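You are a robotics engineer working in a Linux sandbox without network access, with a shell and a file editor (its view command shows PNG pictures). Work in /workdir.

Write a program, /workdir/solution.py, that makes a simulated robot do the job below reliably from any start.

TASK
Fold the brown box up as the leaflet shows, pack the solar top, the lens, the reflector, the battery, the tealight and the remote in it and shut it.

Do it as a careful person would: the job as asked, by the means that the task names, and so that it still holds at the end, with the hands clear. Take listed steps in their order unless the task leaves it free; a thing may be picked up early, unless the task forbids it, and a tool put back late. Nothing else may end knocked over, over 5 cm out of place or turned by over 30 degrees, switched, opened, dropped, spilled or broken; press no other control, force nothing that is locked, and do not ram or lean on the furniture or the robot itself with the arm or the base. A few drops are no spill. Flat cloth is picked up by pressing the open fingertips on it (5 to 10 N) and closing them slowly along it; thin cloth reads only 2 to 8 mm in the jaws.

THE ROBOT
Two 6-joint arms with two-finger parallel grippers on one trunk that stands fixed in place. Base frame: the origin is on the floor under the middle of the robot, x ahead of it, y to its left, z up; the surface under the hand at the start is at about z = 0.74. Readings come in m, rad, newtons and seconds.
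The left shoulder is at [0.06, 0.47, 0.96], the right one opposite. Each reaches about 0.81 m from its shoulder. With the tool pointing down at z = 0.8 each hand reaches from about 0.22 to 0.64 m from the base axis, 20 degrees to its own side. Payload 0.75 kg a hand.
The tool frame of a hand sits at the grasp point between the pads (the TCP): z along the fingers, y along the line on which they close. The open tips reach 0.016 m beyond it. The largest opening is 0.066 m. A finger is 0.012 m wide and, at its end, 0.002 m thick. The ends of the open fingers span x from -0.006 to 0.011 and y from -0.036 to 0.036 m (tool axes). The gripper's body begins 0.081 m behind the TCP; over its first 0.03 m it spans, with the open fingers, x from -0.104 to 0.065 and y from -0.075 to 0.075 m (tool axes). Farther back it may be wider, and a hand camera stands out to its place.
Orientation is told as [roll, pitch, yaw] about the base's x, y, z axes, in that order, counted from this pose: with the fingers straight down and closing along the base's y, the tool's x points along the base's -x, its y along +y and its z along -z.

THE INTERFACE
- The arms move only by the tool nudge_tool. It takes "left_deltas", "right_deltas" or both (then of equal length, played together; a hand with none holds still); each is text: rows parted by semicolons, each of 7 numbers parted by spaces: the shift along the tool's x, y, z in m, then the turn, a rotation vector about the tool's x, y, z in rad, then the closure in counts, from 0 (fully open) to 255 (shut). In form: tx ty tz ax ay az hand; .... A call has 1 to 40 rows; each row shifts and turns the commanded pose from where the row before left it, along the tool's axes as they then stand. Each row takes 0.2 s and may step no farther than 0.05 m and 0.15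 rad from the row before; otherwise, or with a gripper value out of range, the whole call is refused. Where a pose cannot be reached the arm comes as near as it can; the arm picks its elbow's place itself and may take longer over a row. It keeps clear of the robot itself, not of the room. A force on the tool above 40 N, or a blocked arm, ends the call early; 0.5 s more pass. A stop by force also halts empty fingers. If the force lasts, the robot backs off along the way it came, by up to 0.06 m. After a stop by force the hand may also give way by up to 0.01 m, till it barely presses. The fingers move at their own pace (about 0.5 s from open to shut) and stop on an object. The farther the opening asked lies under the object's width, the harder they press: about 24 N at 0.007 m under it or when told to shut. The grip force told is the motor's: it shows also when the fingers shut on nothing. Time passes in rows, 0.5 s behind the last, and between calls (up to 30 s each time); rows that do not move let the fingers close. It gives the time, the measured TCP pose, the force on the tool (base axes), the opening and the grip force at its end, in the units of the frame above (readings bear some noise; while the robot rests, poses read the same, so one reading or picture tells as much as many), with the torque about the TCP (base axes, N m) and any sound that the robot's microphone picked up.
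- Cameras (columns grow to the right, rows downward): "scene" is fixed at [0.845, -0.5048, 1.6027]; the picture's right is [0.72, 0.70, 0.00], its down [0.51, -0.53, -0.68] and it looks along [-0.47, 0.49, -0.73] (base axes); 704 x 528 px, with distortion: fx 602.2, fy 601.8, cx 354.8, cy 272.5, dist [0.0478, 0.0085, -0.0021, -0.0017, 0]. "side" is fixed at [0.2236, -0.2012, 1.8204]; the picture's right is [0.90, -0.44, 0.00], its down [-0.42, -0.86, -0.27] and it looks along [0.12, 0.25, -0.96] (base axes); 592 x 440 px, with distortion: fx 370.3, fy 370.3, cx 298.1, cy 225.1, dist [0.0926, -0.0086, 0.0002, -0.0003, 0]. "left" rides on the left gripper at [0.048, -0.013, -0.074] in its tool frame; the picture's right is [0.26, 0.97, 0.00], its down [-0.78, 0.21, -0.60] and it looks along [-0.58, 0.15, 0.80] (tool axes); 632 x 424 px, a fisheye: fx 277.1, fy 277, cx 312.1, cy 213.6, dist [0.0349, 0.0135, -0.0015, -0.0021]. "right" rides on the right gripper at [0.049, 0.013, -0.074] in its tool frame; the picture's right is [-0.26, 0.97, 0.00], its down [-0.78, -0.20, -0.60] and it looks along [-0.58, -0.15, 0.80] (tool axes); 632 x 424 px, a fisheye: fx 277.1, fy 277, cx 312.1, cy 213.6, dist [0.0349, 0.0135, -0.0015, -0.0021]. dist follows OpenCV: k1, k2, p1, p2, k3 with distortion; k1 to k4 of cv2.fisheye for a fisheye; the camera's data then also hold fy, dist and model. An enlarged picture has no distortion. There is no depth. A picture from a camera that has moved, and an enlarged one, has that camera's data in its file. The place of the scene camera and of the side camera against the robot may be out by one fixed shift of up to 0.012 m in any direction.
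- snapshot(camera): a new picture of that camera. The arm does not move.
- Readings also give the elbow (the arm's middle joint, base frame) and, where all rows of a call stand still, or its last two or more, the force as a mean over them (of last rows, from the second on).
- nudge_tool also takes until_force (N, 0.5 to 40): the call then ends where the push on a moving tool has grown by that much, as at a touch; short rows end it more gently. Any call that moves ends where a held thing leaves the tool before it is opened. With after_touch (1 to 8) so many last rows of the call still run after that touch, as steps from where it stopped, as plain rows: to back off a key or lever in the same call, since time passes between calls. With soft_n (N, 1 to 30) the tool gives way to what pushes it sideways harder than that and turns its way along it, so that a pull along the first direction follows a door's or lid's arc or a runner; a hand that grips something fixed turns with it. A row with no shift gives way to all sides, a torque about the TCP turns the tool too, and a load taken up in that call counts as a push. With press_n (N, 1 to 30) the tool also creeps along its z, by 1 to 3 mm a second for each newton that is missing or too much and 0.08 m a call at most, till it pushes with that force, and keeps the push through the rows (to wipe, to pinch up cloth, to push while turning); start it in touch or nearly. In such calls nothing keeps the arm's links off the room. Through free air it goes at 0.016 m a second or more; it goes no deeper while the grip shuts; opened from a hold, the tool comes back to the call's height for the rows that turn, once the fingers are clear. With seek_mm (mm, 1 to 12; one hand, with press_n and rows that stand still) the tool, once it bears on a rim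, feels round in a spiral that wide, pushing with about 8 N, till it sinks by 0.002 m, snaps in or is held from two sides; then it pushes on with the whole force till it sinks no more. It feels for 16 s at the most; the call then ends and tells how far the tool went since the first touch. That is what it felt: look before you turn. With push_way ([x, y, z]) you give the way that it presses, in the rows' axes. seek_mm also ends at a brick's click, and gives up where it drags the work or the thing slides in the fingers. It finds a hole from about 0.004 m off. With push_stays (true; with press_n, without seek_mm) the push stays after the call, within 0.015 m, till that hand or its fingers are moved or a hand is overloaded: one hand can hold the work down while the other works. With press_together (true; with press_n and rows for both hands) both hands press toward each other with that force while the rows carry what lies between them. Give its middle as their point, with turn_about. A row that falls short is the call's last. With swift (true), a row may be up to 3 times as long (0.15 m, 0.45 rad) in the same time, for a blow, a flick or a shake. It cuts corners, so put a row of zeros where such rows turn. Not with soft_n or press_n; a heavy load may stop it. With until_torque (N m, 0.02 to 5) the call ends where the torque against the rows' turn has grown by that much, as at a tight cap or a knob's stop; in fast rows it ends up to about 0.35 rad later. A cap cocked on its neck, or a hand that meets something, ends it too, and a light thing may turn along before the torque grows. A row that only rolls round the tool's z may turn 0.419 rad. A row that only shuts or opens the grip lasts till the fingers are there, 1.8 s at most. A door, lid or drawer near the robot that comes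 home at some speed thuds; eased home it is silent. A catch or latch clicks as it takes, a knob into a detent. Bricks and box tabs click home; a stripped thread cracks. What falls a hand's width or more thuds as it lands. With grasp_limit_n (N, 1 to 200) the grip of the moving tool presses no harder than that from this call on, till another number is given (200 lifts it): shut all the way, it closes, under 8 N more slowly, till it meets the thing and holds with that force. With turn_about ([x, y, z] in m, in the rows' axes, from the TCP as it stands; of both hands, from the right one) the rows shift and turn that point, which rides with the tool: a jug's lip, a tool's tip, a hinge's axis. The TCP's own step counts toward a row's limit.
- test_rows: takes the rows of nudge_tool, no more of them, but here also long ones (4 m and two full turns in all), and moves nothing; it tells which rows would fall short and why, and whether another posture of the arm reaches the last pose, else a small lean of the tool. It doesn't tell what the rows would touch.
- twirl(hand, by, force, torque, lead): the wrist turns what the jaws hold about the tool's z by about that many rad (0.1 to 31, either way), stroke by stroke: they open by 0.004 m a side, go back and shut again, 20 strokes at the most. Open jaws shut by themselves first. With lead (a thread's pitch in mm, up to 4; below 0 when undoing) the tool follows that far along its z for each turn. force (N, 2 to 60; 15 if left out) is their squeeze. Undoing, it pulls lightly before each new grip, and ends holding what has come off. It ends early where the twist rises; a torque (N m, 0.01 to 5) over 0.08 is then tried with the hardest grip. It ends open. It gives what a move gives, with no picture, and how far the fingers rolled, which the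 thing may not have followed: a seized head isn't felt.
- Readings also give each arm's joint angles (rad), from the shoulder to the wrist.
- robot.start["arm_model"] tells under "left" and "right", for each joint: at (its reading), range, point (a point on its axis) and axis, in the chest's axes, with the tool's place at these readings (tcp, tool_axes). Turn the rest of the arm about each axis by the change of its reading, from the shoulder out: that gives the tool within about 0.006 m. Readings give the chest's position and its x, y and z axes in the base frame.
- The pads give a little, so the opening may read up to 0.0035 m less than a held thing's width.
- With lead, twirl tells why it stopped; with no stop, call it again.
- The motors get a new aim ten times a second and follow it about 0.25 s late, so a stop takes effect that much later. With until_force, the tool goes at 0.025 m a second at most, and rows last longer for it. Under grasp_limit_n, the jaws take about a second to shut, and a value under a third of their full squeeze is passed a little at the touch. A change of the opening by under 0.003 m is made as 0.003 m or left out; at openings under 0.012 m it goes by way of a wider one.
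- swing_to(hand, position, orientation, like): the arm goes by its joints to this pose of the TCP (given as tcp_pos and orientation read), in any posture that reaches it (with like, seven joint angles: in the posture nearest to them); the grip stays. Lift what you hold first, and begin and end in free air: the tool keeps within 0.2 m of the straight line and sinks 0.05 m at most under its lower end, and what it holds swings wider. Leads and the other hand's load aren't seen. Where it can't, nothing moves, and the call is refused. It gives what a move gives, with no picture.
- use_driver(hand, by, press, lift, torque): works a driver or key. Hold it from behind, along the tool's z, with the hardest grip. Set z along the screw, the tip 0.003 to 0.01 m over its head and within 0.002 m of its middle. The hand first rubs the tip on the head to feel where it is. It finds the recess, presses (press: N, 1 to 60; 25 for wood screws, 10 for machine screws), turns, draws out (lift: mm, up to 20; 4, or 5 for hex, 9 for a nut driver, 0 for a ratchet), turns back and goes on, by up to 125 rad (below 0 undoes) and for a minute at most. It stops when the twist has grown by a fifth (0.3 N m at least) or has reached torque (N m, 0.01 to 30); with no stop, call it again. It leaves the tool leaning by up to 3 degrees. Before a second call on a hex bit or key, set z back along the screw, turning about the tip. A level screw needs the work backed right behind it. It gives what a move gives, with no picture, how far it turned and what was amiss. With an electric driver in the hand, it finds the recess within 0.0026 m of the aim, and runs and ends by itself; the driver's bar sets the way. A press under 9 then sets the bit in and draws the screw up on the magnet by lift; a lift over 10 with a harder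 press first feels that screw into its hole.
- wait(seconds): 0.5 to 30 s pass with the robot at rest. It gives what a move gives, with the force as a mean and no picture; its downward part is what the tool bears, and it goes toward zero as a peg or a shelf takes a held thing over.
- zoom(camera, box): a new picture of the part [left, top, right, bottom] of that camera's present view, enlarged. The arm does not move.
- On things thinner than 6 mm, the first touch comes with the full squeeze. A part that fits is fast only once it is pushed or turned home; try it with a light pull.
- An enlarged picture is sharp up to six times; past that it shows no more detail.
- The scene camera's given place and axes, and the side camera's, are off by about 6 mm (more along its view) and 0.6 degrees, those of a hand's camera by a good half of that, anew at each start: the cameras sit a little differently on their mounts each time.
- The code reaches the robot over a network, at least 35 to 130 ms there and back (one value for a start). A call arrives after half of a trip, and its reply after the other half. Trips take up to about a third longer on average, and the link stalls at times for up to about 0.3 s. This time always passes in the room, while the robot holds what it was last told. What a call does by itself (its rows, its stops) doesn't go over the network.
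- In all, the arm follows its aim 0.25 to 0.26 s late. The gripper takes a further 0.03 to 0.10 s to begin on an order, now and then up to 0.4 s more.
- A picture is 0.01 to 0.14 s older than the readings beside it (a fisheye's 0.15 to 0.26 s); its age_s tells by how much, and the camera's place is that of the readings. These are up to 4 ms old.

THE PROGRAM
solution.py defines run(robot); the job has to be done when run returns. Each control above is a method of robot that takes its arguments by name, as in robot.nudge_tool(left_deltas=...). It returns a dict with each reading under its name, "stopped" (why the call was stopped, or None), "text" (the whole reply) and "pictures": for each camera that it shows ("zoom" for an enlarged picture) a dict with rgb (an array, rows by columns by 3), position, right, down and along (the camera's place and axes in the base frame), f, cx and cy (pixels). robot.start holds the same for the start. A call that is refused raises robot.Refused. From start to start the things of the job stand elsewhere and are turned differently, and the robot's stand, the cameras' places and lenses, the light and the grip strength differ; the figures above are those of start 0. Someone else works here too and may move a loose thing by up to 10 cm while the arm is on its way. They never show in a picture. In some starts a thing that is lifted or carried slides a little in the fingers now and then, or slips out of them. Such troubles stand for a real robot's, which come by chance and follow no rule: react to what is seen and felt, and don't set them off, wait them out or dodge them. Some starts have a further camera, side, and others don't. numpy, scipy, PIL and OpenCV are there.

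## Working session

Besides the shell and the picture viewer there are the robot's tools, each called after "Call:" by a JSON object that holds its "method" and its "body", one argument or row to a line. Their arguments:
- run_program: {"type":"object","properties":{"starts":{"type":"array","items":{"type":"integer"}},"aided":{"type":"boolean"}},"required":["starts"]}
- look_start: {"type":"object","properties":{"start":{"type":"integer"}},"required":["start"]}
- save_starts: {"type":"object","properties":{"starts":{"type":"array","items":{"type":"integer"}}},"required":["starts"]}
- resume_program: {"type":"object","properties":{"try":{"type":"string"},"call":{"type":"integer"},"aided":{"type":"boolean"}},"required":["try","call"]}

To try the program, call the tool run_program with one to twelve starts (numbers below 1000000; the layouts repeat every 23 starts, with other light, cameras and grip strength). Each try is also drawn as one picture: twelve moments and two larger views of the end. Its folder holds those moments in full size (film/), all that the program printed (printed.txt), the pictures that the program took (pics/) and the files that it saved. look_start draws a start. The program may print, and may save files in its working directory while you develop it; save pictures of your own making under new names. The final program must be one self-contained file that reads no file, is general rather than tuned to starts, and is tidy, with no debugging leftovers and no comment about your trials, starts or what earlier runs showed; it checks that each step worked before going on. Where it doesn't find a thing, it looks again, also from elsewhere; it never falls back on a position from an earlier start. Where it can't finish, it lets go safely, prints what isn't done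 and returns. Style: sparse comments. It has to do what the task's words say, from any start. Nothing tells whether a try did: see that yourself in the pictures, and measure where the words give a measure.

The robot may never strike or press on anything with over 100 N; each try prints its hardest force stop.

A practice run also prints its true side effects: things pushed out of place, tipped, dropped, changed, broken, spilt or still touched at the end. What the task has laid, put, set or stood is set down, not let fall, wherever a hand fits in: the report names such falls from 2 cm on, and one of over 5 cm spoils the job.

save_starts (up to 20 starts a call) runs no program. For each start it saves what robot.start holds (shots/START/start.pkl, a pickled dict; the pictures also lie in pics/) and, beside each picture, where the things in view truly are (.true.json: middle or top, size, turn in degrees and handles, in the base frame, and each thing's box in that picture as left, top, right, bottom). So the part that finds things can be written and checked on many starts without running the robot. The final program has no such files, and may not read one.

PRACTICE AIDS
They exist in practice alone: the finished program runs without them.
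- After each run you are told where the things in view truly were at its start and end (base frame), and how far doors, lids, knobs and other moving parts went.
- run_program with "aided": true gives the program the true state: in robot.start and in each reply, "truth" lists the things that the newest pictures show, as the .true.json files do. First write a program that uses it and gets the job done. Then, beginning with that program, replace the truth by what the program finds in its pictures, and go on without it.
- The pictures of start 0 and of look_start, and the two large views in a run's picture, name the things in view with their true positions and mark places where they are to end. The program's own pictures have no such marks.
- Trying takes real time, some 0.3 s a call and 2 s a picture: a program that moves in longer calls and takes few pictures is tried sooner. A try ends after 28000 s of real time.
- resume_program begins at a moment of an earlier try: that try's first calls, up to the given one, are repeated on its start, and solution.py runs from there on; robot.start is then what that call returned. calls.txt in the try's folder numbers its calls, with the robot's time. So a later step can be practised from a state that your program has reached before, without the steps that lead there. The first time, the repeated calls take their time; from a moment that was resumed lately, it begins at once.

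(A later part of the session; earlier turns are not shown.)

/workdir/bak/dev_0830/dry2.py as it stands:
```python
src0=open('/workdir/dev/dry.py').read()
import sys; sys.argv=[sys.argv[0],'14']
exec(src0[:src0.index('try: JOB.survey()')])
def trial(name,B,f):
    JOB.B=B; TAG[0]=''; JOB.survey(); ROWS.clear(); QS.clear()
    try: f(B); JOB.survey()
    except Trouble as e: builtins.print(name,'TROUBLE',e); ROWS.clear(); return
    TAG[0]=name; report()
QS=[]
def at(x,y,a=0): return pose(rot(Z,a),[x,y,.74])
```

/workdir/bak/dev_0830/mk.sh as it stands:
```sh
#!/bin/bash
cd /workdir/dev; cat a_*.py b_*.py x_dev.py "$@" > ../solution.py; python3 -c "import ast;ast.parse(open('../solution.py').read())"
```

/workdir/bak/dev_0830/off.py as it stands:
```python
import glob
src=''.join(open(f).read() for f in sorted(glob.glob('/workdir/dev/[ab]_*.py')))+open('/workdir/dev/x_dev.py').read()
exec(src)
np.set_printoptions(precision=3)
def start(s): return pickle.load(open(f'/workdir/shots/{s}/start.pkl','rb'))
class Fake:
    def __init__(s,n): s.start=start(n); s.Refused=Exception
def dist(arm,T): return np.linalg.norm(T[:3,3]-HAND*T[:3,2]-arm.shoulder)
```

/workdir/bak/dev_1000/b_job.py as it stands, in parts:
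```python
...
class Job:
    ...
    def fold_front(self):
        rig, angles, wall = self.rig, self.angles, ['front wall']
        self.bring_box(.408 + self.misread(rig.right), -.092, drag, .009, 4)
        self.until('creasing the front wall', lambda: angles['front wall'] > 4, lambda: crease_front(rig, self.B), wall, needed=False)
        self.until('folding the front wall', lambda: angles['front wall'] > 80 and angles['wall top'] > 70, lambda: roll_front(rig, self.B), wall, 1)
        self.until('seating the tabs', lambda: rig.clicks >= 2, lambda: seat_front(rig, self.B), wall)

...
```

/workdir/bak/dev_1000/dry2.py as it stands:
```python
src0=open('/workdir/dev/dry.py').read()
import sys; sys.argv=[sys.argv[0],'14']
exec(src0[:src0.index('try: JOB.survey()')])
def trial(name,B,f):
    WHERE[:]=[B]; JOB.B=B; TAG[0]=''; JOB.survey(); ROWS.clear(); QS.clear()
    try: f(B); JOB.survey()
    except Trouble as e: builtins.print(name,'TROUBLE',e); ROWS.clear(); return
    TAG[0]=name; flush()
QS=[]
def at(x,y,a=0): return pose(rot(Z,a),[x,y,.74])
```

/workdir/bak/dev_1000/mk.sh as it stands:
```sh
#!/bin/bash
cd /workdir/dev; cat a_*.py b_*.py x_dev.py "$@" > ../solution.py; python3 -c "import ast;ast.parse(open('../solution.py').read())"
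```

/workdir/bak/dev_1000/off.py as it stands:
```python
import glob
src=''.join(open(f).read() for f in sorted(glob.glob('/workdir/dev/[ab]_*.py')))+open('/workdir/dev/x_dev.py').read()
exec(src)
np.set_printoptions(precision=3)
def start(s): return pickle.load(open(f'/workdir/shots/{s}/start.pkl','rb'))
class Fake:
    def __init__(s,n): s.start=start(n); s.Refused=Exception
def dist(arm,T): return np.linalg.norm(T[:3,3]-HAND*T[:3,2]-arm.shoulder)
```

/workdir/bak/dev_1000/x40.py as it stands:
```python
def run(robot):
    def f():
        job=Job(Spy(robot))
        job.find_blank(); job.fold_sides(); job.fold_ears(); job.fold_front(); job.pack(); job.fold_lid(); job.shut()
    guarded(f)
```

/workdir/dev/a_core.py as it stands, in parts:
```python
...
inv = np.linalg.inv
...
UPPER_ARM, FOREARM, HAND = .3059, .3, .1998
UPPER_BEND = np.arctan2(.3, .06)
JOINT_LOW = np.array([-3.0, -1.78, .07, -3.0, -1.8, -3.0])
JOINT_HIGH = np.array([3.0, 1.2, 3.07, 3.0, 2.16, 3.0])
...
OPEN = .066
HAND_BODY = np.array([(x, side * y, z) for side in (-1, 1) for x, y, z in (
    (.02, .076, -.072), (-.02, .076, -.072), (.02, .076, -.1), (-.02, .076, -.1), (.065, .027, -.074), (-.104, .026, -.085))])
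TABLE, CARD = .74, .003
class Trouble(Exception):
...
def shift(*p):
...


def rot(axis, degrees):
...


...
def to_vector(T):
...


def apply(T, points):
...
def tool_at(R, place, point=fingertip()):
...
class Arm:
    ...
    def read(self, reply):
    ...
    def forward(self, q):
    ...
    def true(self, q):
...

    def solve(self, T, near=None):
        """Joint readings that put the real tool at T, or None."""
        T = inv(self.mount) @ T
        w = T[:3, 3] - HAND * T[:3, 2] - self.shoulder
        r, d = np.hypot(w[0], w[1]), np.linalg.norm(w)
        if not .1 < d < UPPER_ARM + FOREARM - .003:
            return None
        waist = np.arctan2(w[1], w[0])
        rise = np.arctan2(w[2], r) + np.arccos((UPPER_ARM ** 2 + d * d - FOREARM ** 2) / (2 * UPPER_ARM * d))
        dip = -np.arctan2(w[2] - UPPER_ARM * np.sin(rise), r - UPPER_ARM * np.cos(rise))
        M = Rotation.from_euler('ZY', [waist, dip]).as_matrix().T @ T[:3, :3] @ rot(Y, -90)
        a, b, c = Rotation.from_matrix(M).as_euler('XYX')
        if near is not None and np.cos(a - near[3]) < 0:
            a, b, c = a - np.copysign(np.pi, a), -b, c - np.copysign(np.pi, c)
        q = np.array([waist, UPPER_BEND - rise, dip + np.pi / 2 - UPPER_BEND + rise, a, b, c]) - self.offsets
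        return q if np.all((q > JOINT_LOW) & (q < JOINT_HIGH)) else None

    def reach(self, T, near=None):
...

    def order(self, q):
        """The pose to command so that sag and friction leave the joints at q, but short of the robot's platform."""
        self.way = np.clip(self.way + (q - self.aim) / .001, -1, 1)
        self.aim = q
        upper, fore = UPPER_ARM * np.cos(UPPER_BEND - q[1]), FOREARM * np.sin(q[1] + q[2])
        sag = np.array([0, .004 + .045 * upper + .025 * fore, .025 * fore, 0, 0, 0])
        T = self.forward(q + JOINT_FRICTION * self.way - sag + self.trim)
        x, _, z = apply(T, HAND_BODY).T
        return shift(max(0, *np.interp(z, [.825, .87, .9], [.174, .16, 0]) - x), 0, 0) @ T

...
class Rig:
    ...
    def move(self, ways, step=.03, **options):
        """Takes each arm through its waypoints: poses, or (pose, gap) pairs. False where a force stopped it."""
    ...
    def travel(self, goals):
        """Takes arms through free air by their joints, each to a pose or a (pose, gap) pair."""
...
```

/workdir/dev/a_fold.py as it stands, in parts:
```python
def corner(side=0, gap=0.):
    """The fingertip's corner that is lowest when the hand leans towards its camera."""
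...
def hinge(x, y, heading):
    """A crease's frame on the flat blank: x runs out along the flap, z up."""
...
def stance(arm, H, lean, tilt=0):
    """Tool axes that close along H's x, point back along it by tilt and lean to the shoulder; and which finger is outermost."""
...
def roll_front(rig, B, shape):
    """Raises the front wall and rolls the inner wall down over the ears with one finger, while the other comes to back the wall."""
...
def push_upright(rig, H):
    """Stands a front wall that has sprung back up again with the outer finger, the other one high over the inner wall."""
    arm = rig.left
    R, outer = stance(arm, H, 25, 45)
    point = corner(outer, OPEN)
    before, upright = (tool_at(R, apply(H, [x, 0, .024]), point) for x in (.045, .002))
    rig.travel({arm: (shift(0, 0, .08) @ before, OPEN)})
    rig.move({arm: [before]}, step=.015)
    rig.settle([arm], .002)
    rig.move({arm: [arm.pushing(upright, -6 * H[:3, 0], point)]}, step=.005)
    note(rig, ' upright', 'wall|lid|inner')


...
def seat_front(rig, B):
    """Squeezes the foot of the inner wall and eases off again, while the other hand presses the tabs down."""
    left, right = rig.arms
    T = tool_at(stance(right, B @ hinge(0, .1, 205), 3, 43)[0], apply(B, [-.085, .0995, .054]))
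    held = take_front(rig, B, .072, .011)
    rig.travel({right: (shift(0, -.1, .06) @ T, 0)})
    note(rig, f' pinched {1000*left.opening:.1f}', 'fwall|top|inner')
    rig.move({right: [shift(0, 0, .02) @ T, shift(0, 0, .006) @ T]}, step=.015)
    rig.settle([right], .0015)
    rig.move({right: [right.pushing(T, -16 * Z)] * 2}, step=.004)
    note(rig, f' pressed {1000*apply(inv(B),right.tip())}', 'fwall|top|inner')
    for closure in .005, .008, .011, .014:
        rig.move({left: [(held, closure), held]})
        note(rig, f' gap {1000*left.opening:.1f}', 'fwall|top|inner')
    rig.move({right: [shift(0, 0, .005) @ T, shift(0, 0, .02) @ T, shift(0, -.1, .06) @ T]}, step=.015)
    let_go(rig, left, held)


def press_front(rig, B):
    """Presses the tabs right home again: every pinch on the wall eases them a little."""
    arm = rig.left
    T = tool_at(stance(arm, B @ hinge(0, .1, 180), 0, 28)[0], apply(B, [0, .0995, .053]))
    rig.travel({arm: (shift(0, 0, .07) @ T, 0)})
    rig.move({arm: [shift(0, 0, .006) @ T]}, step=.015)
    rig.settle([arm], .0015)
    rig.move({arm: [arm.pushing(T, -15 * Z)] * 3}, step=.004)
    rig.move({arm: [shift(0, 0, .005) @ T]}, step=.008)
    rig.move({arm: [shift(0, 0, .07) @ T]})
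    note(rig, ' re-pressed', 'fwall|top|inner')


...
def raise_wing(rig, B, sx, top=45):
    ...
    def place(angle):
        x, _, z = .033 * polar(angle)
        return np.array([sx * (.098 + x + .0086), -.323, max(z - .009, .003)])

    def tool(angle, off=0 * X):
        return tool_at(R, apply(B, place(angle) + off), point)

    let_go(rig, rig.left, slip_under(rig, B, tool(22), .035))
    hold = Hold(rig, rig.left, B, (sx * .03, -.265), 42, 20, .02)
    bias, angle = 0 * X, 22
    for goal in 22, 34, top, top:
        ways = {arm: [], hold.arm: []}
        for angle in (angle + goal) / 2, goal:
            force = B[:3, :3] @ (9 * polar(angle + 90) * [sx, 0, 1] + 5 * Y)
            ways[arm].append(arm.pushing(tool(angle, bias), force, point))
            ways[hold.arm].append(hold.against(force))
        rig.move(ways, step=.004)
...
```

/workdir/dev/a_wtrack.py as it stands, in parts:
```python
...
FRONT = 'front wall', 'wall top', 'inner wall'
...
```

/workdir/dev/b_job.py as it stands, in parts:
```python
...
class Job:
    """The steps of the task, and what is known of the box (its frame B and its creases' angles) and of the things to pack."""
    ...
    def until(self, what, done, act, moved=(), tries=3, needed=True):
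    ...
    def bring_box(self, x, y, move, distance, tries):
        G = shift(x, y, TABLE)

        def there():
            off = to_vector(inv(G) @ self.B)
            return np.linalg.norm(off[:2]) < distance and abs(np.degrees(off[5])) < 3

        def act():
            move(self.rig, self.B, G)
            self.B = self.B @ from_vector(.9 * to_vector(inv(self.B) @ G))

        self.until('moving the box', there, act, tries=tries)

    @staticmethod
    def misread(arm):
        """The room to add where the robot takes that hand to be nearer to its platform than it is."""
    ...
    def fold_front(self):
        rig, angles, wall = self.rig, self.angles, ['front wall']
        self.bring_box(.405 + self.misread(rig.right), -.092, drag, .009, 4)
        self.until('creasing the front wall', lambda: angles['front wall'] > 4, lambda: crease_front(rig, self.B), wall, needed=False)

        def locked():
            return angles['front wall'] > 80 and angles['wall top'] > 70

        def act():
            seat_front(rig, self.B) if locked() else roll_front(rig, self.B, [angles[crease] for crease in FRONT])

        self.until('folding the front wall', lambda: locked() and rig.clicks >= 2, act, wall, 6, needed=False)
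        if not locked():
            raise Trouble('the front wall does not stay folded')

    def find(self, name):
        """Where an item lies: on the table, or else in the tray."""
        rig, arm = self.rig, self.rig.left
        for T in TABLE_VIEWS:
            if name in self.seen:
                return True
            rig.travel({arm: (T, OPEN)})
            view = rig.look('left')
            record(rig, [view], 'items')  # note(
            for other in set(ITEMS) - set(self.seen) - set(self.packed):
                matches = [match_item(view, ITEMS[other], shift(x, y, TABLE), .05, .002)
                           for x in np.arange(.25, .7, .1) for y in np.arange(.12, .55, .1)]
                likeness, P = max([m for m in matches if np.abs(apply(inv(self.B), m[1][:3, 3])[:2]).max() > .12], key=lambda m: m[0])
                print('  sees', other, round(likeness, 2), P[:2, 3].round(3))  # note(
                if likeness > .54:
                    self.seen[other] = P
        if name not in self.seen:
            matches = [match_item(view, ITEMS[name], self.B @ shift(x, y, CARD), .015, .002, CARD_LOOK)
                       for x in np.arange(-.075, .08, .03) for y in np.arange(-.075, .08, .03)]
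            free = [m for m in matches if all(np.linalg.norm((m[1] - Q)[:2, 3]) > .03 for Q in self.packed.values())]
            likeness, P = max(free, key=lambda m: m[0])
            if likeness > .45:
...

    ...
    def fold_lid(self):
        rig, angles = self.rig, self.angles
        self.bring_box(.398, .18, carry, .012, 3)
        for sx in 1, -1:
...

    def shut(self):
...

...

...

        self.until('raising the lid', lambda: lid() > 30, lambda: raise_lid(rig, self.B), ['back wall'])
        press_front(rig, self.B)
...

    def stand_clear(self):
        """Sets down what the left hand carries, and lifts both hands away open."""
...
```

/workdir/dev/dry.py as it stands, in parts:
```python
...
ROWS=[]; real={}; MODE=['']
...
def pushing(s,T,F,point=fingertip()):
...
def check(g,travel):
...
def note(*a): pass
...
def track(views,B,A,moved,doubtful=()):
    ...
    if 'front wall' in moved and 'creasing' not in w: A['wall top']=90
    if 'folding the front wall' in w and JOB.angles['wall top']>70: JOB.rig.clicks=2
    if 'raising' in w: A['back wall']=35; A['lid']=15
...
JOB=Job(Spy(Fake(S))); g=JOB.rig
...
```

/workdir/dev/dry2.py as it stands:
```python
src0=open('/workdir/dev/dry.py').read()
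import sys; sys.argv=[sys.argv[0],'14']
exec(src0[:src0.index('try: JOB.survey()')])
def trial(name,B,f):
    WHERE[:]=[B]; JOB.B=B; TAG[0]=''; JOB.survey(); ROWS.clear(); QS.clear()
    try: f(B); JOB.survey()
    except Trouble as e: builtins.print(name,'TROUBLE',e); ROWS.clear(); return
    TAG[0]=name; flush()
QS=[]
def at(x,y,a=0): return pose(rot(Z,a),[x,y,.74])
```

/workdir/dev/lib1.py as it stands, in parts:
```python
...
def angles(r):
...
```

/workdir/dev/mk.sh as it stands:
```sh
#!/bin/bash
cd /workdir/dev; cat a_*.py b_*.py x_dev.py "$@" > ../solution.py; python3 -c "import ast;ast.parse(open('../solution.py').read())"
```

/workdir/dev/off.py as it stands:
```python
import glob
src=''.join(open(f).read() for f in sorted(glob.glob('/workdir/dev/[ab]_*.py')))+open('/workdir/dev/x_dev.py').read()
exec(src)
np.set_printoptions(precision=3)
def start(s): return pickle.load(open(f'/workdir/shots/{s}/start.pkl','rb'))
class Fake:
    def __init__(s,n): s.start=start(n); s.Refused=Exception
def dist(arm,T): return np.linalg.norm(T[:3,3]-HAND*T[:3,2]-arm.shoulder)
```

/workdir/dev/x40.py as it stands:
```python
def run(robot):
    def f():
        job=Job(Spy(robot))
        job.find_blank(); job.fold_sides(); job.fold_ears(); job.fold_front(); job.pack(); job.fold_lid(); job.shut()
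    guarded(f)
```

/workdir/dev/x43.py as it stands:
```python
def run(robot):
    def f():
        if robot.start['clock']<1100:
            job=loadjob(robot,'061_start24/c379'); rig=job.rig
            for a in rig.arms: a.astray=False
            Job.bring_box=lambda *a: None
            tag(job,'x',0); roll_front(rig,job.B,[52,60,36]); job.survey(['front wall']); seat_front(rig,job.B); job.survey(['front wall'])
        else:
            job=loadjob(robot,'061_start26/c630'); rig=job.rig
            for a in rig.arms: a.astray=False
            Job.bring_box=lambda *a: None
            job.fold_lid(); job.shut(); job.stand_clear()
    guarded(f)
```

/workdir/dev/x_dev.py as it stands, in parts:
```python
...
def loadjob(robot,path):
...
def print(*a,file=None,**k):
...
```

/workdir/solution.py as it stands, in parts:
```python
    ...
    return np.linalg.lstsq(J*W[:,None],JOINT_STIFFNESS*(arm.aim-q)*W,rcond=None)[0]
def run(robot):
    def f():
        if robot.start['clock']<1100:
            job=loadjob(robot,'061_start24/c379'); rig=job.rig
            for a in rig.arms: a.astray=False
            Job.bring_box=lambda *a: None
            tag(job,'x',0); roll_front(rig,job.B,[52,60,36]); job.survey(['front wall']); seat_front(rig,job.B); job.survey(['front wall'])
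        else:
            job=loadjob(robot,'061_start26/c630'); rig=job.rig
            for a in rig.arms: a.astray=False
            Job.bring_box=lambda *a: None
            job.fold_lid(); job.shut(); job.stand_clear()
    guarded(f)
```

```bash
cd /workdir/dev && cat > /tmp/t.py <<'E'
exec(open('/workdir/dev/dry2.py').read())
arm=g.left
for x,y,a in (.396,-.08,0),(.415,-.095,3),(.405,-.092,-3):
  H=at(x,y,a)@hinge(-.01,.1065,90)
  for lean,tilt in (25,45),(25,36),(15,40),(10,40),(0,40),(5,45),(15,20),(25,20),(25,0):
    R,outer=stance(arm,H,lean,tilt); q=arm.solve(tool_at(R,apply(H,[.02,0,.024]),corner(outer,OPEN)))
    builtins.print(lean,tilt,None if q is None else np.round(q,2))
E
python3 /tmp/t.py
```

```text
25 45 [-0.89  0.59  1.93 -2.87  0.27  1.76]
25 36 [-0.94  0.59  1.84  2.59  0.05  2.63]
15 40 [-0.84  0.61  1.8  -1.48  0.22  0.46]
10 40 [-0.8   0.63  1.75 -1.25  0.34  0.26]
0 40 [-0.74  0.69  1.62 -1.05  0.58  0.09]
5 45 [-0.75  0.65  1.74 -1.4   0.48  0.43]
15 20 [-0.94  0.68  1.54  0.03  0.49 -1.01]
25 20 [-1.01  0.66  1.63  0.53  0.39 -1.53]
25 0 [-1.08  0.82  1.29  0.5   0.88 -1.37]
25 45 None
25 36 [-0.95  0.64  1.74  1.38  0.07 -2.5 ]
15 40 [-0.86  0.65  1.72 -1.28  0.19  0.2 ]
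10 40 [-0.82  0.67  1.67 -1.13  0.31  0.07]
0 40 [-0.76  0.72  1.55 -1.    0.56 -0.02]
5 45 [-0.76  0.69  1.67 -1.35  0.44  0.32]
15 20 [-0.94  0.74  1.43  0.07  0.55 -1.09]
25 20 [-1.01  0.71  1.51  0.51  0.46 -1.55]
25 0 [-1.07  0.91  1.12  0.48  0.97 -1.37]
25 45 [-0.86  0.63  1.84 -2.55  0.24  1.5 ]
25 36 [-0.91  0.64  1.75 -1.4   0.03  0.39]
15 40 [-0.82  0.66  1.7  -1.27  0.29  0.29]
10 40 [-0.79  0.68  1.64 -1.11  0.41  0.16]
0 40 [-0.73  0.75  1.5  -0.97  0.65  0.04]
5 45 [-0.73  0.71  1.63 -1.26  0.54  0.33]
15 20 [-0.92  0.73  1.44 -0.03  0.54 -0.89]
25 20 [-0.98  0.7   1.55  0.41  0.4  -1.35]
25 0 [-1.06  0.87  1.2   0.48  0.89 -1.28]
```

```bash
cd /workdir/dev && sed -i 's/R, outer = stance(arm, H, 25, 45)/R, outer = stance(arm, H, 5, 45)/' a_fold.py && ./mk.sh x43.py
```

```text
(no output)
```

Call:
{"method": "resume_program", "body": {
  "try": "061_start24",
  "call": 379,
  "aided": true
}}

```text
start 24: the program ran to its end; ended at 942 s after 53 calls; force stops 0; side effects: none; picture: runs/069_start24/film.png
truly, at the start (base frame, m): brown box middle [0.404, -0.033, 0.741], turned 162.0 degrees; solar top middle [0.32, 0.233, 0.75], turned -7.0 degrees; brown box inside top [0.403, -0.035, 0.743], turned 162.0 degrees; lens middle [0.318, 0.318, 0.751], turned 26.0 degrees; reflector middle [0.452, 0.25, 0.752], turned 11.0 degrees; battery middle [0.46, 0.328, 0.748], turned 43.0 degrees; tealight middle [0.58, 0.251, 0.753], turned 3.0 degrees; remote middle [0.56, 0.304, 0.748], turned 3.0 degrees; brown box right side middle [0.283, 0.007, 0.741], turned to 0.0 degrees (shut 90.0, open 0.0); brown box back wall middle [0.362, -0.159, 0.741], turned to -0.0 degrees (shut 90.0, open 0.0); brown box front wall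 middle [0.445, 0.092, 0.741], turned to -0.0 degrees (shut 90.0, open 0.0); brown box right back ear middle [0.242, -0.118, 0.741], turned to 0.0 degrees (shut 90.0, open 0.0); brown box right front ear middle [0.325, 0.132, 0.741], turned to -0.0 degrees (shut 90.0, open 0.0); brown box wall top middle [0.454, 0.12, 0.741], turned to -0.0 degrees (shut 90.0, open 0.0); brown box left side middle [0.525, -0.073, 0.741], turned to 0.0 degrees (shut 90.0, open 0.0); brown box inner wall middle [0.463, 0.147, 0.741], turned to 0.0 degrees (shut 90.0, open 0.0)
truly, at the end (base frame, m): brown box middle [0.396, -0.081, 0.741], turned 180.0 degrees; solar top middle [0.32, 0.233, 0.75], turned -7.0 degrees; brown box inside top [0.396, -0.083, 0.743], turned 180.0 degrees; lens middle [0.318, 0.318, 0.751], turned 26.0 degrees; reflector middle [0.452, 0.25, 0.752], turned 11.0 degrees; battery middle [0.46, 0.328, 0.748], turned 43.0 degrees; tealight middle [0.58, 0.251, 0.753], turned 3.0 degrees; remote middle [0.56, 0.304, 0.748], turned 3.0 degrees; brown box right front ear middle [0.323, 0.022, 0.767], turned to 89.6 degrees (shut 90.0, open 0.0); brown box wall top middle [0.396, 0.022, 0.793], turned to 77.5 degrees (shut 90.0, open 0.0); brown box right side middle [0.294, -0.081, 0.767], turned to 89.9 degrees (shut 90.0, open 0.0); brown box right lid wing middle [0.278, -0.344, 0.742], turned to 0.9 degrees (shut 90.0, open 0.0); brown box inner wall middle [0.396, 0.019, 0.769], turned to 101.5 degrees (shut 90.0, open 0.0); brown box front wall middle [0.396, 0.026, 0.767], turned to 89.6 degrees (shut 90.0, open 0.0); brown box lid middle [0.395, -0.34, 0.741], turned to -0.0 degrees (shut 90.0, open 0.0); brown box lid flap middle [0.395, -0.463, 0.742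], turned to 0.3 degrees (shut 90.0, open 0.0)
truly, parts that move: brown box right side turns from 90 (shut) to 0 (open) degrees: 0 at the start, 0 to 90.2 on the way, 89.9 at the end; brown box back wall turns from 90 (shut) to 0 (open) degrees: -0 at the start, -0 to 0.1 on the way, 0 at the end; brown box front wall turns from 90 (shut) to 0 (open) degrees: -0 at the start, -0 to 90.5 on the way, 89.6 at the end; brown box right back ear turns from 90 (shut) to 0 (open) degrees: 0 at the start, 0 to 89.5 on the way, 89.4 at the end; brown box right front ear turns from 90 (shut) to 0 (open) degrees: -0 at the start, -0 to 90 on the way, 89.6 at the end; brown box wall top turns from 90 (shut) to 0 (open) degrees: -0 at the start, -0 to 77.6 on the way, 77.5 at the end; brown box left side turns from 90 (shut) to 0 (open) degrees: 0 at the start, 0 to 90.3 on the way, 89.9 at the end; brown box inner wall turns from 90 (shut) to 0 (open) degrees: 0 at the start, 0 to 110.3 on the way, 101.5 at the end
DONE
```

```bash
cd /workdir/runs; cat 069_start24/verbose.txt | cut -c1-170 | head -40
```

```text
## x 0 call 379
x TEXT 380 nudge_tool right joints allow a turn about the tool's z of: [4.363, -1.571]
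resync right [ 0. -0. -0. -0.  0.  0.]
TEXT 387 nudge_tool left joints allow a turn about the tool's z of: [2.967, -3.142]
 upright innerwall=64.9 walltop=54.0 fwall=90.5 [0.396, -0.08] -180.0
 a 210 e [ 1.7 -0.6] b [-1.   0.4] gap 40 39 innerwall=67.9 walltop=59.9 fwall=88.8 [0.396, -0.08] -180.0
 a 225 e [ 2.2 -1.7] b [-2.4  1.4] gap 36 34 innerwall=76.2 walltop=67.0 fwall=90.5 [0.396, -0.08] -180.0
 a 240 e [ 3.7 -3.3] b [-4.6  3.4] gap 29 29 innerwall=84.0 walltop=74.9 fwall=89.5 [0.396, -0.08] -180.0
 lock [-28.5   0.2] gap 33.0 innerwall=84.1 walltop=72.1 fwall=87.8 [0.396, -0.08] -180.0
 lock [-9.2  1. ] gap 8.8 innerwall=110.2 walltop=69.9 fwall=90.3 [0.396, -0.08] -180.0
 lock [-8.1  1. ] gap 8.8 innerwall=110.3 walltop=69.8 fwall=90.3 [0.396, -0.08] -180.0
 lock [-8.7  1.2] gap 8.8 innerwall=110.3 walltop=69.8 fwall=90.3 [0.396, -0.08] -180.0
 lock [-8.7  1.2] gap 9.0 innerwall=110.1 walltop=70.0 fwall=90.3 [0.396, -0.08] -180.0
 lock [-9.   1.1] gap 9.5 innerwall=108.5 walltop=71.6 fwall=89.9 [0.396, -0.08] -180.0
 lock [-8.5 -0.5] gap 11.4 innerwall=103.4 walltop=76.4 fwall=89.7 [0.396, -0.08] -180.0
 lock [-9.1 -0.6] gap 14.3 innerwall=102.6 walltop=76.7 fwall=89.7 [0.396, -0.08] -180.0
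 q98 [-1 2 -0.2] fwall=89/90 walltop=88/77 innerwall=92/102 @0.395,-0.078,-0
 pinched 8.4 innerwall=102.8 walltop=77.6 fwall=89.7 [0.395, -0.081] 180.0
TEXT 421 nudge_tool right hand out of reach, approached as far as the arm can: row 2 (row 2: the arm would meet the robot's body; short by 0.003 m and 0.0 rad)
 pressed [-86.1  95.6  56.9] innerwall=102.8 walltop=77.6 fwall=89.7 [0.395, -0.081] 180.0
 gap 8.6 innerwall=102.8 walltop=77.6 fwall=89.7 [0.396, -0.081] 180.0
 gap 8.4 innerwall=102.8 walltop=77.6 fwall=89.7 [0.396, -0.081] 180.0
 gap 11.2 innerwall=101.5 walltop=77.5 fwall=89.6 [0.396, -0.081] 180.0
 gap 14.3 innerwall=101.5 walltop=77.5 fwall=89.6 [0.396, -0.081] 180.0
resync right [-0. -0. -0.  0.  0. -0.]
 q96 [-1 1 -0.3] @0.395,-0.080,-0
```

```bash
cd /workdir/runs; tail -12 062_start28/printed.txt | cut -c1-200; cat > /tmp/t.py <<'E'
exec(open('/workdir/dev/off.py').read())
P=builtins.print
for r,c in ('061_start24',379),('061_start40',None),('061_start28',None),('061_start26',None),('061_start32',None):
    import glob,os
    c=c or int(os.path.basename(sorted(glob.glob(f'/workdir/runs/{r}/c*.pkl'))[0])[1:-4])
    job=loadjob(Fake(1),f'{r}/c{c}'); L,R=job.rig.arms
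    P(r,'misread',round(Job.misread(L),4),round(Job.misread(R),4))
    for x in .395,.405+Job.misread(R):
        B=shift(x,-.08,.74)
        T=tool_at(stance(R, B @ hinge(0, .1, 205), 3, 43)[0], apply(B, [-.085, .0995, .054]))
        A=R.pushing(T,-16*Z); R.aim=R.reach(T); q=R.reach(A); S=R.order(q); S0=R.forward(q)
        Q=apply(S,HAND_BODY); P('  ',round(x,3),S[:3,3],S0[:3,3],Q[Q[:,0].argsort()[:3]].ravel())
E
python3 /tmp/t.py
```

```text
L 8 0.06 free
L 0 -0.04 27 True tcp [ 249.5 -105.8  720.9] rail [173.5 -50.7 771.4 173.5 -84.7 792.6]
L 0 0 27 True tcp [ 249.5 -105.8  760.9] rail [173.5 -50.7 811.4 173.5 -84.7 832.6]
L 0 0.02 34 True tcp [ 235.5 -105.8  780.9] rail [159.5 -50.7 831.4 159.5 -84.7 852.6]
L 0 0.04 35 True tcp [ 233.5 -105.8  800.9] rail [157.5 -50.7 851.4 157.5 -84.7 872.6]
L 0 0.06 free
R 205 -0.03 14 True tcp [288.8   9.5 775.9] rail [173.7  65.5 824.2 186.4 -20.4 777.4]
R 205 0 14 True tcp [288.8   9.5 805.9] rail [173.7  65.5 854.2 186.4 -20.4 807.4]
R 205 0.03 free
R 235 -0.03 1 False tcp [316.4   3.4 775.9] rail [188.7  -5.7 824.2 210.5  25.5 859.7]
R 235 0 31 True tcp [256.4   3.4 805.9] rail [128.7  -5.7 854.2 150.5  25.5 889.7]
R 235 0.03 free
061_start24 misread 0.0012 0.0009
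   0.395 [0.291 0.008 0.777] [0.287 0.013 0.782] [ 0.174 -0.034  0.804  0.174  0.063  0.824  0.19  -0.025  0.782]
   0.406 [0.297 0.008 0.777] [0.298 0.013 0.781] [ 0.18  -0.034  0.803  0.18   0.063  0.823  0.196 -0.025  0.782]
061_start40 misread 0.0 0.0
   0.395 [0.291 0.013 0.777] [0.284 0.017 0.782] [ 0.174  0.066  0.824  0.174 -0.031  0.802  0.19  -0.022  0.781]
   0.405 [0.295 0.013 0.777] [0.294 0.017 0.782] [ 0.178  0.066  0.823  0.178 -0.031  0.802  0.194 -0.021  0.781]
061_start28 misread 0.0063 0.0
   0.395 [ 0.311 -0.015  0.775] [ 0.31  -0.008  0.782] [ 0.19  -0.039  0.803  0.204 -0.076  0.804  0.205  0.057  0.823]
   0.405 [ 0.321 -0.015  0.774] [ 0.319 -0.009  0.781] [ 0.199 -0.039  0.803  0.214 -0.077  0.804  0.215  0.057  0.822]
061_start26 misread 0.0024 0.002
   0.395 [ 0.298 -0.004  0.776] [ 0.296 -0.     0.782] [ 0.178 -0.035  0.805  0.189  0.061  0.826  0.194 -0.072  0.804]
   0.407 [ 0.31  -0.004  0.776] [ 0.308 -0.     0.781] [ 0.19  -0.035  0.804  0.201  0.061  0.826  0.206 -0.072  0.804]
061_start32 misread 0.0036 0.0019
   0.395 [ 0.3   -0.004  0.777] [ 0.299 -0.001  0.783] [ 0.178 -0.032  0.804  0.191  0.063  0.826  0.193 -0.069  0.803]
   0.407 [ 0.311 -0.004  0.777] [ 0.31  -0.001  0.782] [ 0.19  -0.032  0.804  0.203  0.063  0.826  0.205 -0.069  0.803]
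```

```bash
cd /workdir/dev && cat > /tmp/t.py <<'E'
exec(open('/workdir/dev/dry2.py').read())
import itertools
left,right=g.arms; res=[]
for px,heading,tilt,lean,lx in itertools.product((-.085,-.07,-.058),(195,205,215,225,240,255),(25,31,37,43),(-8,3,10),(.072,)):
    worst={}
    try:
        for B in at(.4,-.08),at(.415,-.1,3),at(.4,-.1,-3):
            T=tool_at(stance(right,B@hinge(0,.1,heading),lean,tilt)[0],apply(B,[px,.0995,.054]))
            L=tool_at(stance(left,B@hinge(0,.103,90),np.interp(B[1,3],[-.1,.1],[25,-3]))[0],apply(B,[lx,.103,.011]))
            left.aim=left.reach(L); left.gap=.014; right.aim=right.reach(T); right.aim=right.reach(right.pushing(T,-16*Z),right.aim); right.gap=0; TAG[0]='solar top'
            ROWS.clear(); check(g,False)
            for k,v in ROWS[0].items(): worst[k]=min(worst.get(k,9),v[0])
    except Trouble: continue
    score=min(worst['r.keep']-.02,worst['hands']-.012,worst['l.fore']-.042,worst['r.fore']-.042,(worst['r.q4']-.15)/5,worst['r.reach']-.012)
    res.append((round(score,4),px,heading,tilt,lean,{k:round(worst[k],3) for k in ('r.keep','hands','l.fore','r.fore','r.q4','r.reach')}))
res.sort(key=lambda r:-r[0])
for r in res[:12]+[r for r in res if r[1:5]==(-.085,205,43,3)]: builtins.print(*r)
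E
python3 /tmp/t.py | sed 's/np.float64//g'
```

```text
-0.0018 -0.085 240 43 10 {'r.keep': (0.028), 'hands': (0.041), 'l.fore': (0.04), 'r.fore': (0.132), 'r.q4': (0.188), 'r.reach': (0.199)}
-0.0069 -0.085 205 37 10 {'r.keep': (0.016), 'hands': (0.03), 'l.fore': (0.035), 'r.fore': (0.124), 'r.q4': (0.263), 'r.reach': (0.174)}
-0.0072 -0.07 205 43 -8 {'r.keep': (0.014), 'hands': (0.037), 'l.fore': (0.035), 'r.fore': (0.142), 'r.q4': (0.669), 'r.reach': (0.13)}
-0.0077 -0.07 195 43 10 {'r.keep': (0.019), 'hands': (0.031), 'l.fore': (0.034), 'r.fore': (0.133), 'r.q4': (0.419), 'r.reach': (0.164)}
-0.0078 -0.07 195 43 3 {'r.keep': (0.016), 'hands': (0.033), 'l.fore': (0.034), 'r.fore': (0.137), 'r.q4': (0.573), 'r.reach': (0.142)}
-0.0081 -0.07 205 43 10 {'r.keep': (0.019), 'hands': (0.026), 'l.fore': (0.034), 'r.fore': (0.126), 'r.q4': (0.267), 'r.reach': (0.181)}
-0.0082 -0.07 205 43 3 {'r.keep': (0.019), 'hands': (0.03), 'l.fore': (0.034), 'r.fore': (0.131), 'r.q4': (0.418), 'r.reach': (0.163)}
-0.0089 -0.07 195 43 -8 {'r.keep': (0.014), 'hands': (0.038), 'l.fore': (0.033), 'r.fore': (0.145), 'r.q4': (0.828), 'r.reach': (0.105)}
-0.0092 -0.085 205 37 3 {'r.keep': (0.011), 'hands': (0.034), 'l.fore': (0.035), 'r.fore': (0.13), 'r.q4': (0.433), 'r.reach': (0.156)}
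-0.0094 -0.085 215 37 3 {'r.keep': (0.011), 'hands': (0.032), 'l.fore': (0.033), 'r.fore': (0.123), 'r.q4': (0.292), 'r.reach': (0.17)}
-0.0094 -0.085 215 43 10 {'r.keep': (0.011), 'hands': (0.035), 'l.fore': (0.04), 'r.fore': (0.133), 'r.q4': (0.149), 'r.reach': (0.198)}
-0.0098 -0.085 205 43 10 {'r.keep': (0.01), 'hands': (0.039), 'l.fore': (0.045), 'r.fore': (0.14), 'r.q4': (0.288), 'r.reach': (0.186)}
-0.0136 -0.085 205 43 3 {'r.keep': (0.006), 'hands': (0.044), 'l.fore': (0.045), 'r.fore': (0.146), 'r.q4': (0.435), 'r.reach': (0.167)}
```

```bash
cd /workdir/dev && sed -i 's/for px,heading,tilt,lean,lx in itertools.product.*/for px,heading,tilt,lean,lx,ll in itertools.product((-.075,-.06),(195,205,215),(31,37,43),(3,10),(.06,.072),(25,32,39)):/; s/np.interp(B\[1,3\],\[-.1,.1\],\[25,-3\])/ll/; s/px,heading,tilt,lean,{k/px,heading,tilt,lean,lx,ll,{k/; s/'"'r.q4','r.reach')"'/'"'r.q4','l.q4','l.reach','l.bodyz')"'/' /tmp/t.py; python3 /tmp/t.py | sed 's/np.float64//g'
```

```text
-0.0046 -0.075 205 43 10 0.072 25 {'r.keep': (0.019), 'hands': (0.03), 'l.fore': (0.037), 'r.fore': (0.131), 'r.q4': (0.274), 'l.q4': (0.91), 'l.reach': (0.027), 'l.bodyz': (0.068)}
-0.0057 -0.075 205 43 3 0.072 25 {'r.keep': (0.014), 'hands': (0.035), 'l.fore': (0.038), 'r.fore': (0.136), 'r.q4': (0.423), 'l.q4': (0.91), 'l.reach': (0.027), 'l.bodyz': (0.068)}
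-0.0058 -0.075 195 43 10 0.072 25 {'r.keep': (0.014), 'hands': (0.035), 'l.fore': (0.038), 'r.fore': (0.138), 'r.q4': (0.425), 'l.q4': (0.91), 'l.reach': (0.027), 'l.bodyz': (0.068)}
-0.0085 -0.075 195 43 3 0.072 25 {'r.keep': (0.012), 'hands': (0.037), 'l.fore': (0.037), 'r.fore': (0.142), 'r.q4': (0.578), 'l.q4': (0.91), 'l.reach': (0.027), 'l.bodyz': (0.068)}
-0.0085 -0.075 215 43 3 0.072 25 {'r.keep': (0.011), 'hands': (0.032), 'l.fore': (0.035), 'r.fore': (0.129), 'r.q4': (0.271), 'l.q4': (0.91), 'l.reach': (0.027), 'l.bodyz': (0.068)}
-0.0087 -0.075 215 43 10 0.072 25 {'r.keep': (0.014), 'hands': (0.026), 'l.fore': (0.033), 'r.fore': (0.124), 'r.q4': (0.132), 'l.q4': (0.91), 'l.reach': (0.027), 'l.bodyz': (0.068)}
-0.0117 -0.075 195 43 3 0.06 25 {'r.keep': (0.012), 'hands': (0.027), 'l.fore': (0.03), 'r.fore': (0.13), 'r.q4': (0.578), 'l.q4': (0.892), 'l.reach': (0.033), 'l.bodyz': (0.068)}
-0.0117 -0.075 195 43 10 0.06 25 {'r.keep': (0.014), 'hands': (0.024), 'l.fore': (0.03), 'r.fore': (0.126), 'r.q4': (0.425), 'l.q4': (0.892), 'l.reach': (0.033), 'l.bodyz': (0.068)}
-0.0133 -0.075 205 43 3 0.06 25 {'r.keep': (0.014), 'hands': (0.025), 'l.fore': (0.029), 'r.fore': (0.124), 'r.q4': (0.423), 'l.q4': (0.892), 'l.reach': (0.033), 'l.bodyz': (0.068)}
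-0.0133 -0.075 205 43 10 0.06 25 {'r.keep': (0.019), 'hands': (0.019), 'l.fore': (0.029), 'r.fore': (0.12), 'r.q4': (0.274), 'l.q4': (0.892), 'l.reach': (0.033), 'l.bodyz': (0.068)}
-0.0137 -0.075 205 37 10 0.072 25 {'r.keep': (0.026), 'hands': (0.02), 'l.fore': (0.028), 'r.fore': (0.115), 'r.q4': (0.257), 'l.q4': (0.91), 'l.reach': (0.027), 'l.bodyz': (0.068)}
-0.014 -0.075 195 37 10 0.072 25 {'r.keep': (0.019), 'hands': (0.024), 'l.fore': (0.028), 'r.fore': (0.121), 'r.q4': (0.401), 'l.q4': (0.91), 'l.reach': (0.027), 'l.bodyz': (0.068)}
```

```bash
cd /workdir/dev && python3 - <<'E'
s=open('a_fold.py').read()
s=s.replace("T = tool_at(stance(right, B @ hinge(0, .1, 205), 3, 43)[0], apply(B, [-.085, .0995, .054]))","T = tool_at(stance(right, B @ hinge(0, .1, 205), 10, 43)[0], apply(B, [-.08, .0995, .054]))")
s=s.replace('"""Presses the tabs right home again: every pinch on the wall eases them a little."""','"""Presses on the wall\'s top to send the tabs home."""')
s=s.replace("    rig.travel({arm: (shift(0, 0, .07) @ T, 0)})\n    rig.move({arm: [shift(0, 0, .006) @ T]}, step=.015)","    rig.travel({arm: (shift(0, 0, .06) @ T, 0)})\n    rig.move({arm: [shift(0, 0, .006) @ T]}, step=.015)")
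open('a_fold.py','w').write(s)
s=open('b_job.py').read()
s=s.replace(".405 + self.misread(rig.right)",".408 + self.misread(rig.right)")
a=s.index("        def act():\n            seat_front"); b=s.index("    def find(self, name)")
s=s[:a]+'''        for _ in range(3):
            self.until('folding the front wall', upright, lambda: roll_front(rig, self.B, [angles[crease] for crease in FRONT]), wall)
            for press in press_front, seat_front:
                self.until('seating the tabs', lambda: rig.clicks >= 2 or not upright(), lambda: press(rig, self.B), wall, 1, needed=False)
        if not upright():
            raise Trouble('the front wall does not stay folded')

'''+s[b:]
s=s.replace("def locked():","def upright():")
open('b_job.py','w').write(s)
s=open('dry.py').read()
s=s.replace("if 'folding the front wall' in w and JOB.angles['wall top']>70: JOB.rig.clicks=2","if 'tabs' in w: JOB.rig.clicks+=1")
open('dry.py','w').write(s)
E
sed -n '/def fold_front/,/def find(/p' b_job.py; python3 dry.py 14 .01 -.006 2 2>&1 | tail -30;  python3 dry.py 14 -.007 .006 -2 2>&1 | tail -30
```

```text
    def fold_front(self):
        rig, angles, wall = self.rig, self.angles, ['front wall']
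        self.bring_box(.408 + self.misread(rig.right), -.092, drag, .009, 4)
        self.until('creasing the front wall', lambda: angles['front wall'] > 4, lambda: crease_front(rig, self.B), wall, needed=False)

        def upright():
            return angles['front wall'] > 80 and angles['wall top'] > 70

        for _ in range(3):
            self.until('folding the front wall', upright, lambda: roll_front(rig, self.B, [angles[crease] for crease in FRONT]), wall)
            for press in press_front, seat_front:
                self.until('seating the tabs', lambda: rig.clicks >= 2 or not upright(), lambda: press(rig, self.B), wall, 1, needed=False)
        if not upright():
            raise Trouble('the front wall does not stay folded')

    def find(self, name):
40 calls
Traceback (most recent call last):
  File "/workdir/dev/dry.py", line 93, in <module>
    try: JOB.survey(); JOB.fold_sides(); JOB.fold_ears(); JOB.fold_front(); JOB.pack(); JOB.fold_lid(); JOB.shut(); JOB.stand_clear()
                       ~~~~~~~~~~~~~~^^
  File "<string>", line 1368, in fold_sides
  File "<string>", line 1358, in bring_box
  File "<string>", line 1345, in until
Trouble: moving the box did not work
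40 calls
Traceback (most recent call last):
  File "/workdir/dev/dry.py", line 93, in <module>
    try: JOB.survey(); JOB.fold_sides(); JOB.fold_ears(); JOB.fold_front(); JOB.pack(); JOB.fold_lid(); JOB.shut(); JOB.stand_clear()
                       ~~~~~~~~~~~~~~^^
  File "<string>", line 1368, in fold_sides
  File "<string>", line 1358, in bring_box
  File "<string>", line 1345, in until
Trouble: moving the box did not work
```

```bash
cd /workdir/dev && python3 - <<'E'
s=open('b_job.py').read()
s=s.replace('''        def there():
            off = to_vector(inv(G) @ self.B)
            return np.linalg.norm(off[:2]) < distance and abs(np.degrees(off[5])) < 3
''','''        def there(slack=1):
            off = to_vector(inv(G) @ self.B) / slack
            return np.linalg.norm(off[:2]) < distance and abs(np.degrees(off[5])) < 3
''')
s=s.replace('''        self.until('moving the box', there, act, tries=tries)
''','''        self.until('moving the box', there, act, tries=tries, needed=False)
        if not there(3):
            raise Trouble('the box cannot be brought into reach')
''')
open('b_job.py','w').write(s)
E
python3 dry.py 14 .01 -.006 2 2>&1 | tail -30;  python3 dry.py 14 -.007 .006 -2 2>&1 | tail -30
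```

```text
  creasing the near side l.keep=0.027 r.joint=0.060 r.leaflet=0.014 r.reach=0.019
  creasing the far side l.keep=0.017
  folding the far side up r.leaflet=0.022
  folding the near side up l.keep=0.019
  folding the front wall hands=0.025
  seating the tabs l.fore=0.040 r.keep=0.012
  creasing the far wing l.joint=0.018 r.leaflet=0.018 r.travelz=0.066
  folding the far wing in r.leaflet=0.019
  creasing the near wing r.travelz=0.067
  folding the flap in l.joint=0.050
508 calls
  creasing the near side l.keep=0.012
  creasing the far side l.keep=0.004
  folding the near side up l.keep=0.006
  folding the front wall hands=0.025 l.items=0.014
  seating the tabs l.fore=0.045 r.keep=0.019
  creasing the far wing r.travelz=0.067
  creasing the near wing r.keep=0.009 r.travelz=0.068
  folding the near wing in r.keep=0.006 r.q4=0.172
527 calls
```

```bash
cd /workdir/dev && cat > /tmp/t.py <<'E'
exec(open('/workdir/dev/dry2.py').read())
m=g.robot.start['arm_model']['left']; builtins.print(m['range'])
arm=g.left
for B in at(.398,.18),at(.408,.174,2),at(.41,.17,3):
  for spot in (.03,-.265),(.02,-.255),(0,-.255),(0,-.28):
    T=tool_at(stance(arm,B,42)[0],apply(B,[*spot,CARD]),corner()); A=arm.pushing(T,-20*Z-4*Y,corner()); builtins.print(spot,arm.solve(A),round(dist(arm,A),3))
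E
python3 /tmp/t.py
```

```text
[[-3.05433, 3.05433], [-1.81514, 1.22173], [0.0, 0.0], [0.03491, 3.10669], [-3.05433, 3.05433], [-1.8326, 2.19911], [-3.05433, 3.05433]]
(0.03, -0.265) [-0.863  1.12   1.012 -0.787  0.665  1.269] 0.556
(0.02, -0.255) [-0.865  1.065  1.124 -0.847  0.623  1.342] 0.542
(0, -0.255) [-0.892  1.02   1.217 -0.899  0.572  1.384] 0.529
(0, -0.28) [-0.921  1.09   1.074 -0.801  0.606  1.249] 0.549
(0.03, -0.265) [-0.851  1.18   0.89  -0.723  0.701  1.175] 0.57
(0.02, -0.255) [-0.852  1.117  1.019 -0.783  0.649  1.25 ] 0.556
(0, -0.255) [-0.88   1.068  1.12  -0.831  0.594  1.289] 0.543
(0, -0.28) [-0.907  1.148  0.956 -0.73   0.64   1.151] 0.563
(0.03, -0.265) None 0.575
(0.02, -0.255) [-0.851  1.139  0.973 -0.754  0.657  1.203] 0.561
(0, -0.255) [-0.879  1.089  1.076 -0.799  0.6    1.241] 0.548
(0, -0.28) [-0.906  1.175  0.901 -0.696  0.654  1.1  ] 0.569
```

```bash
cd /workdir/dev && python3 - <<'E'
s=open('a_core.py').read()
a=s.index("    def solve(self, T, near=None):"); b=s.index("    def order(self, q):")
s=s[:a]+'''    def solve(self, T, near=None, slack=1e-6):
        """Joint readings that put the real tool at T, give or take some slack, or None."""
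        S = inv(self.mount) @ T
        w = S[:3, 3] - HAND * S[:3, 2] - self.shoulder
        r, d = np.hypot(w[0], w[1]), np.clip(np.linalg.norm(w), .1, UPPER_ARM + FOREARM - .003)
        waist = np.arctan2(w[1], w[0])
        rise = np.arctan2(w[2], r) + np.arccos((UPPER_ARM ** 2 + d * d - FOREARM ** 2) / (2 * UPPER_ARM * d))
        dip = -np.arctan2(w[2] - UPPER_ARM * np.sin(rise), r - UPPER_ARM * np.cos(rise))
        M = Rotation.from_euler('ZY', [waist, dip]).as_matrix().T @ S[:3, :3] @ rot(Y, -90)
        a, b, c = Rotation.from_matrix(M).as_euler('XYX')
        if near is not None and np.cos(a - near[3]) < 0:
            a, b, c = a - np.copysign(np.pi, a), -b, c - np.copysign(np.pi, c)
        q = np.array([waist, UPPER_BEND - rise, dip + np.pi / 2 - UPPER_BEND + rise, a, b, c]) - self.offsets
        q = np.clip(q, JOINT_LOW, JOINT_HIGH)
        return q if (abs(self.true(q) - T) * [1, 1, 1, 3]).max() < slack else None

    def reach(self, T, near=None):
        q = self.solve(T, near, .06)
        if q is None:
            raise Trouble(f'the {self.name} hand cannot reach {np.round(T[:3, 3], 3)}')
        return q

'''+s[b:]
s=s.replace("[.174, .16, 0]","[.176, .162, 0]")
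open('a_core.py','w').write(s)
s=open('a_fold.py').read()
s=s.replace("(sx * .03, -.265), 42, 20, .02","(sx * .025, -.26), 42, 20, .02")
open('a_fold.py','w').write(s)
s=open('b_job.py').read()
s=s.replace("self.bring_box(.398, .18, carry, .012, 3)","self.bring_box(.4, .183, carry, .008, 3)")
s=s.replace("        self.until('raising the lid'","        self.bring_box(.4, .19, carry, .022, 2)\n        self.until('raising the lid'")
s+='''

def run(robot):
    job = Job(robot)
    steps = [('find the blank', job.find_blank), ('fold the sides up', job.fold_sides), ('fold the ears in', job.fold_ears),
             ('fold and lock the front wall', job.fold_front), ('pack the things', job.pack),
             ('fold the wings and the flap', job.fold_lid), ('shut the lid', job.shut)]
    try:
        while steps:
            steps[0][1]()
            steps.pop(0)
    except (Trouble, robot.Refused) as trouble:
        print(f'Stopped: {trouble}. Not done:', ', '.join(name for name, _ in steps))
        try:
            job.stand_clear()
        except (Trouble, robot.Refused) as trouble:
            print(f'Could not clear the hands: {trouble}')
    else:
        print('The box is folded, packed and shut.')
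'''
open('b_job.py','w').write(s)
E
cat > final.sh <<'E'
#!/bin/bash
cd /workdir/dev; cat 0_head.py a_*.py b_*.py | grep -v 'note(' > ../solution.py; python3 -m pyflakes ../solution.py 2>/dev/null; python3 -c "import ast;ast.parse(open('../solution.py').read())"; wc -l ../solution.py
E
chmod +x final.sh; cat > 0_head.py <<'E'
"""Folds a flat mailer box, packs six things in it and shuts it, with two arms and their wrist cameras.

The box's frame has its origin under the middle of the base, y towards the front wall and x along that wall, away from the robot.
"""
E
./final.sh; python3 dry.py 3 2>&1 | tail -30; python3 dry.py 14 .005 .025 1 | tail -8
```

```text
1510 ../solution.py
   r.reach=0.014
  creasing the near side l.keep=0.018 r.leaflet=0.027
  creasing the far side l.keep=0.010
  folding the near side up l.keep=0.011
  folding the front wall hands=0.025
  seating the tabs l.fore=0.042 r.keep=0.021
  creasing the far wing l.joint=0.110 r.travelz=0.066
  creasing the near wing r.travelz=0.068
  folding the near wing in r.keep=0.025
  folding the flap in l.joint=0.112
477 calls
40 callsTraceback (most recent call last):
  File "/workdir/dev/dry.py", line 93, in <module>
    try: JOB.survey(); JOB.fold_sides(); JOB.fold_ears(); JOB.fold_front(); JOB.pack(); JOB.fold_lid(); JOB.shut(); JOB.stand_clear()
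                       ~~~~~~~~~~~~~~^^
  File "<string>", line 1369, in fold_sides
  File "<string>", line 1359, in bring_box
Trouble: the box cannot be brought into reach
```

```bash
cd /workdir/dev && ./mk.sh x40.py
```

```text
(no output)
```

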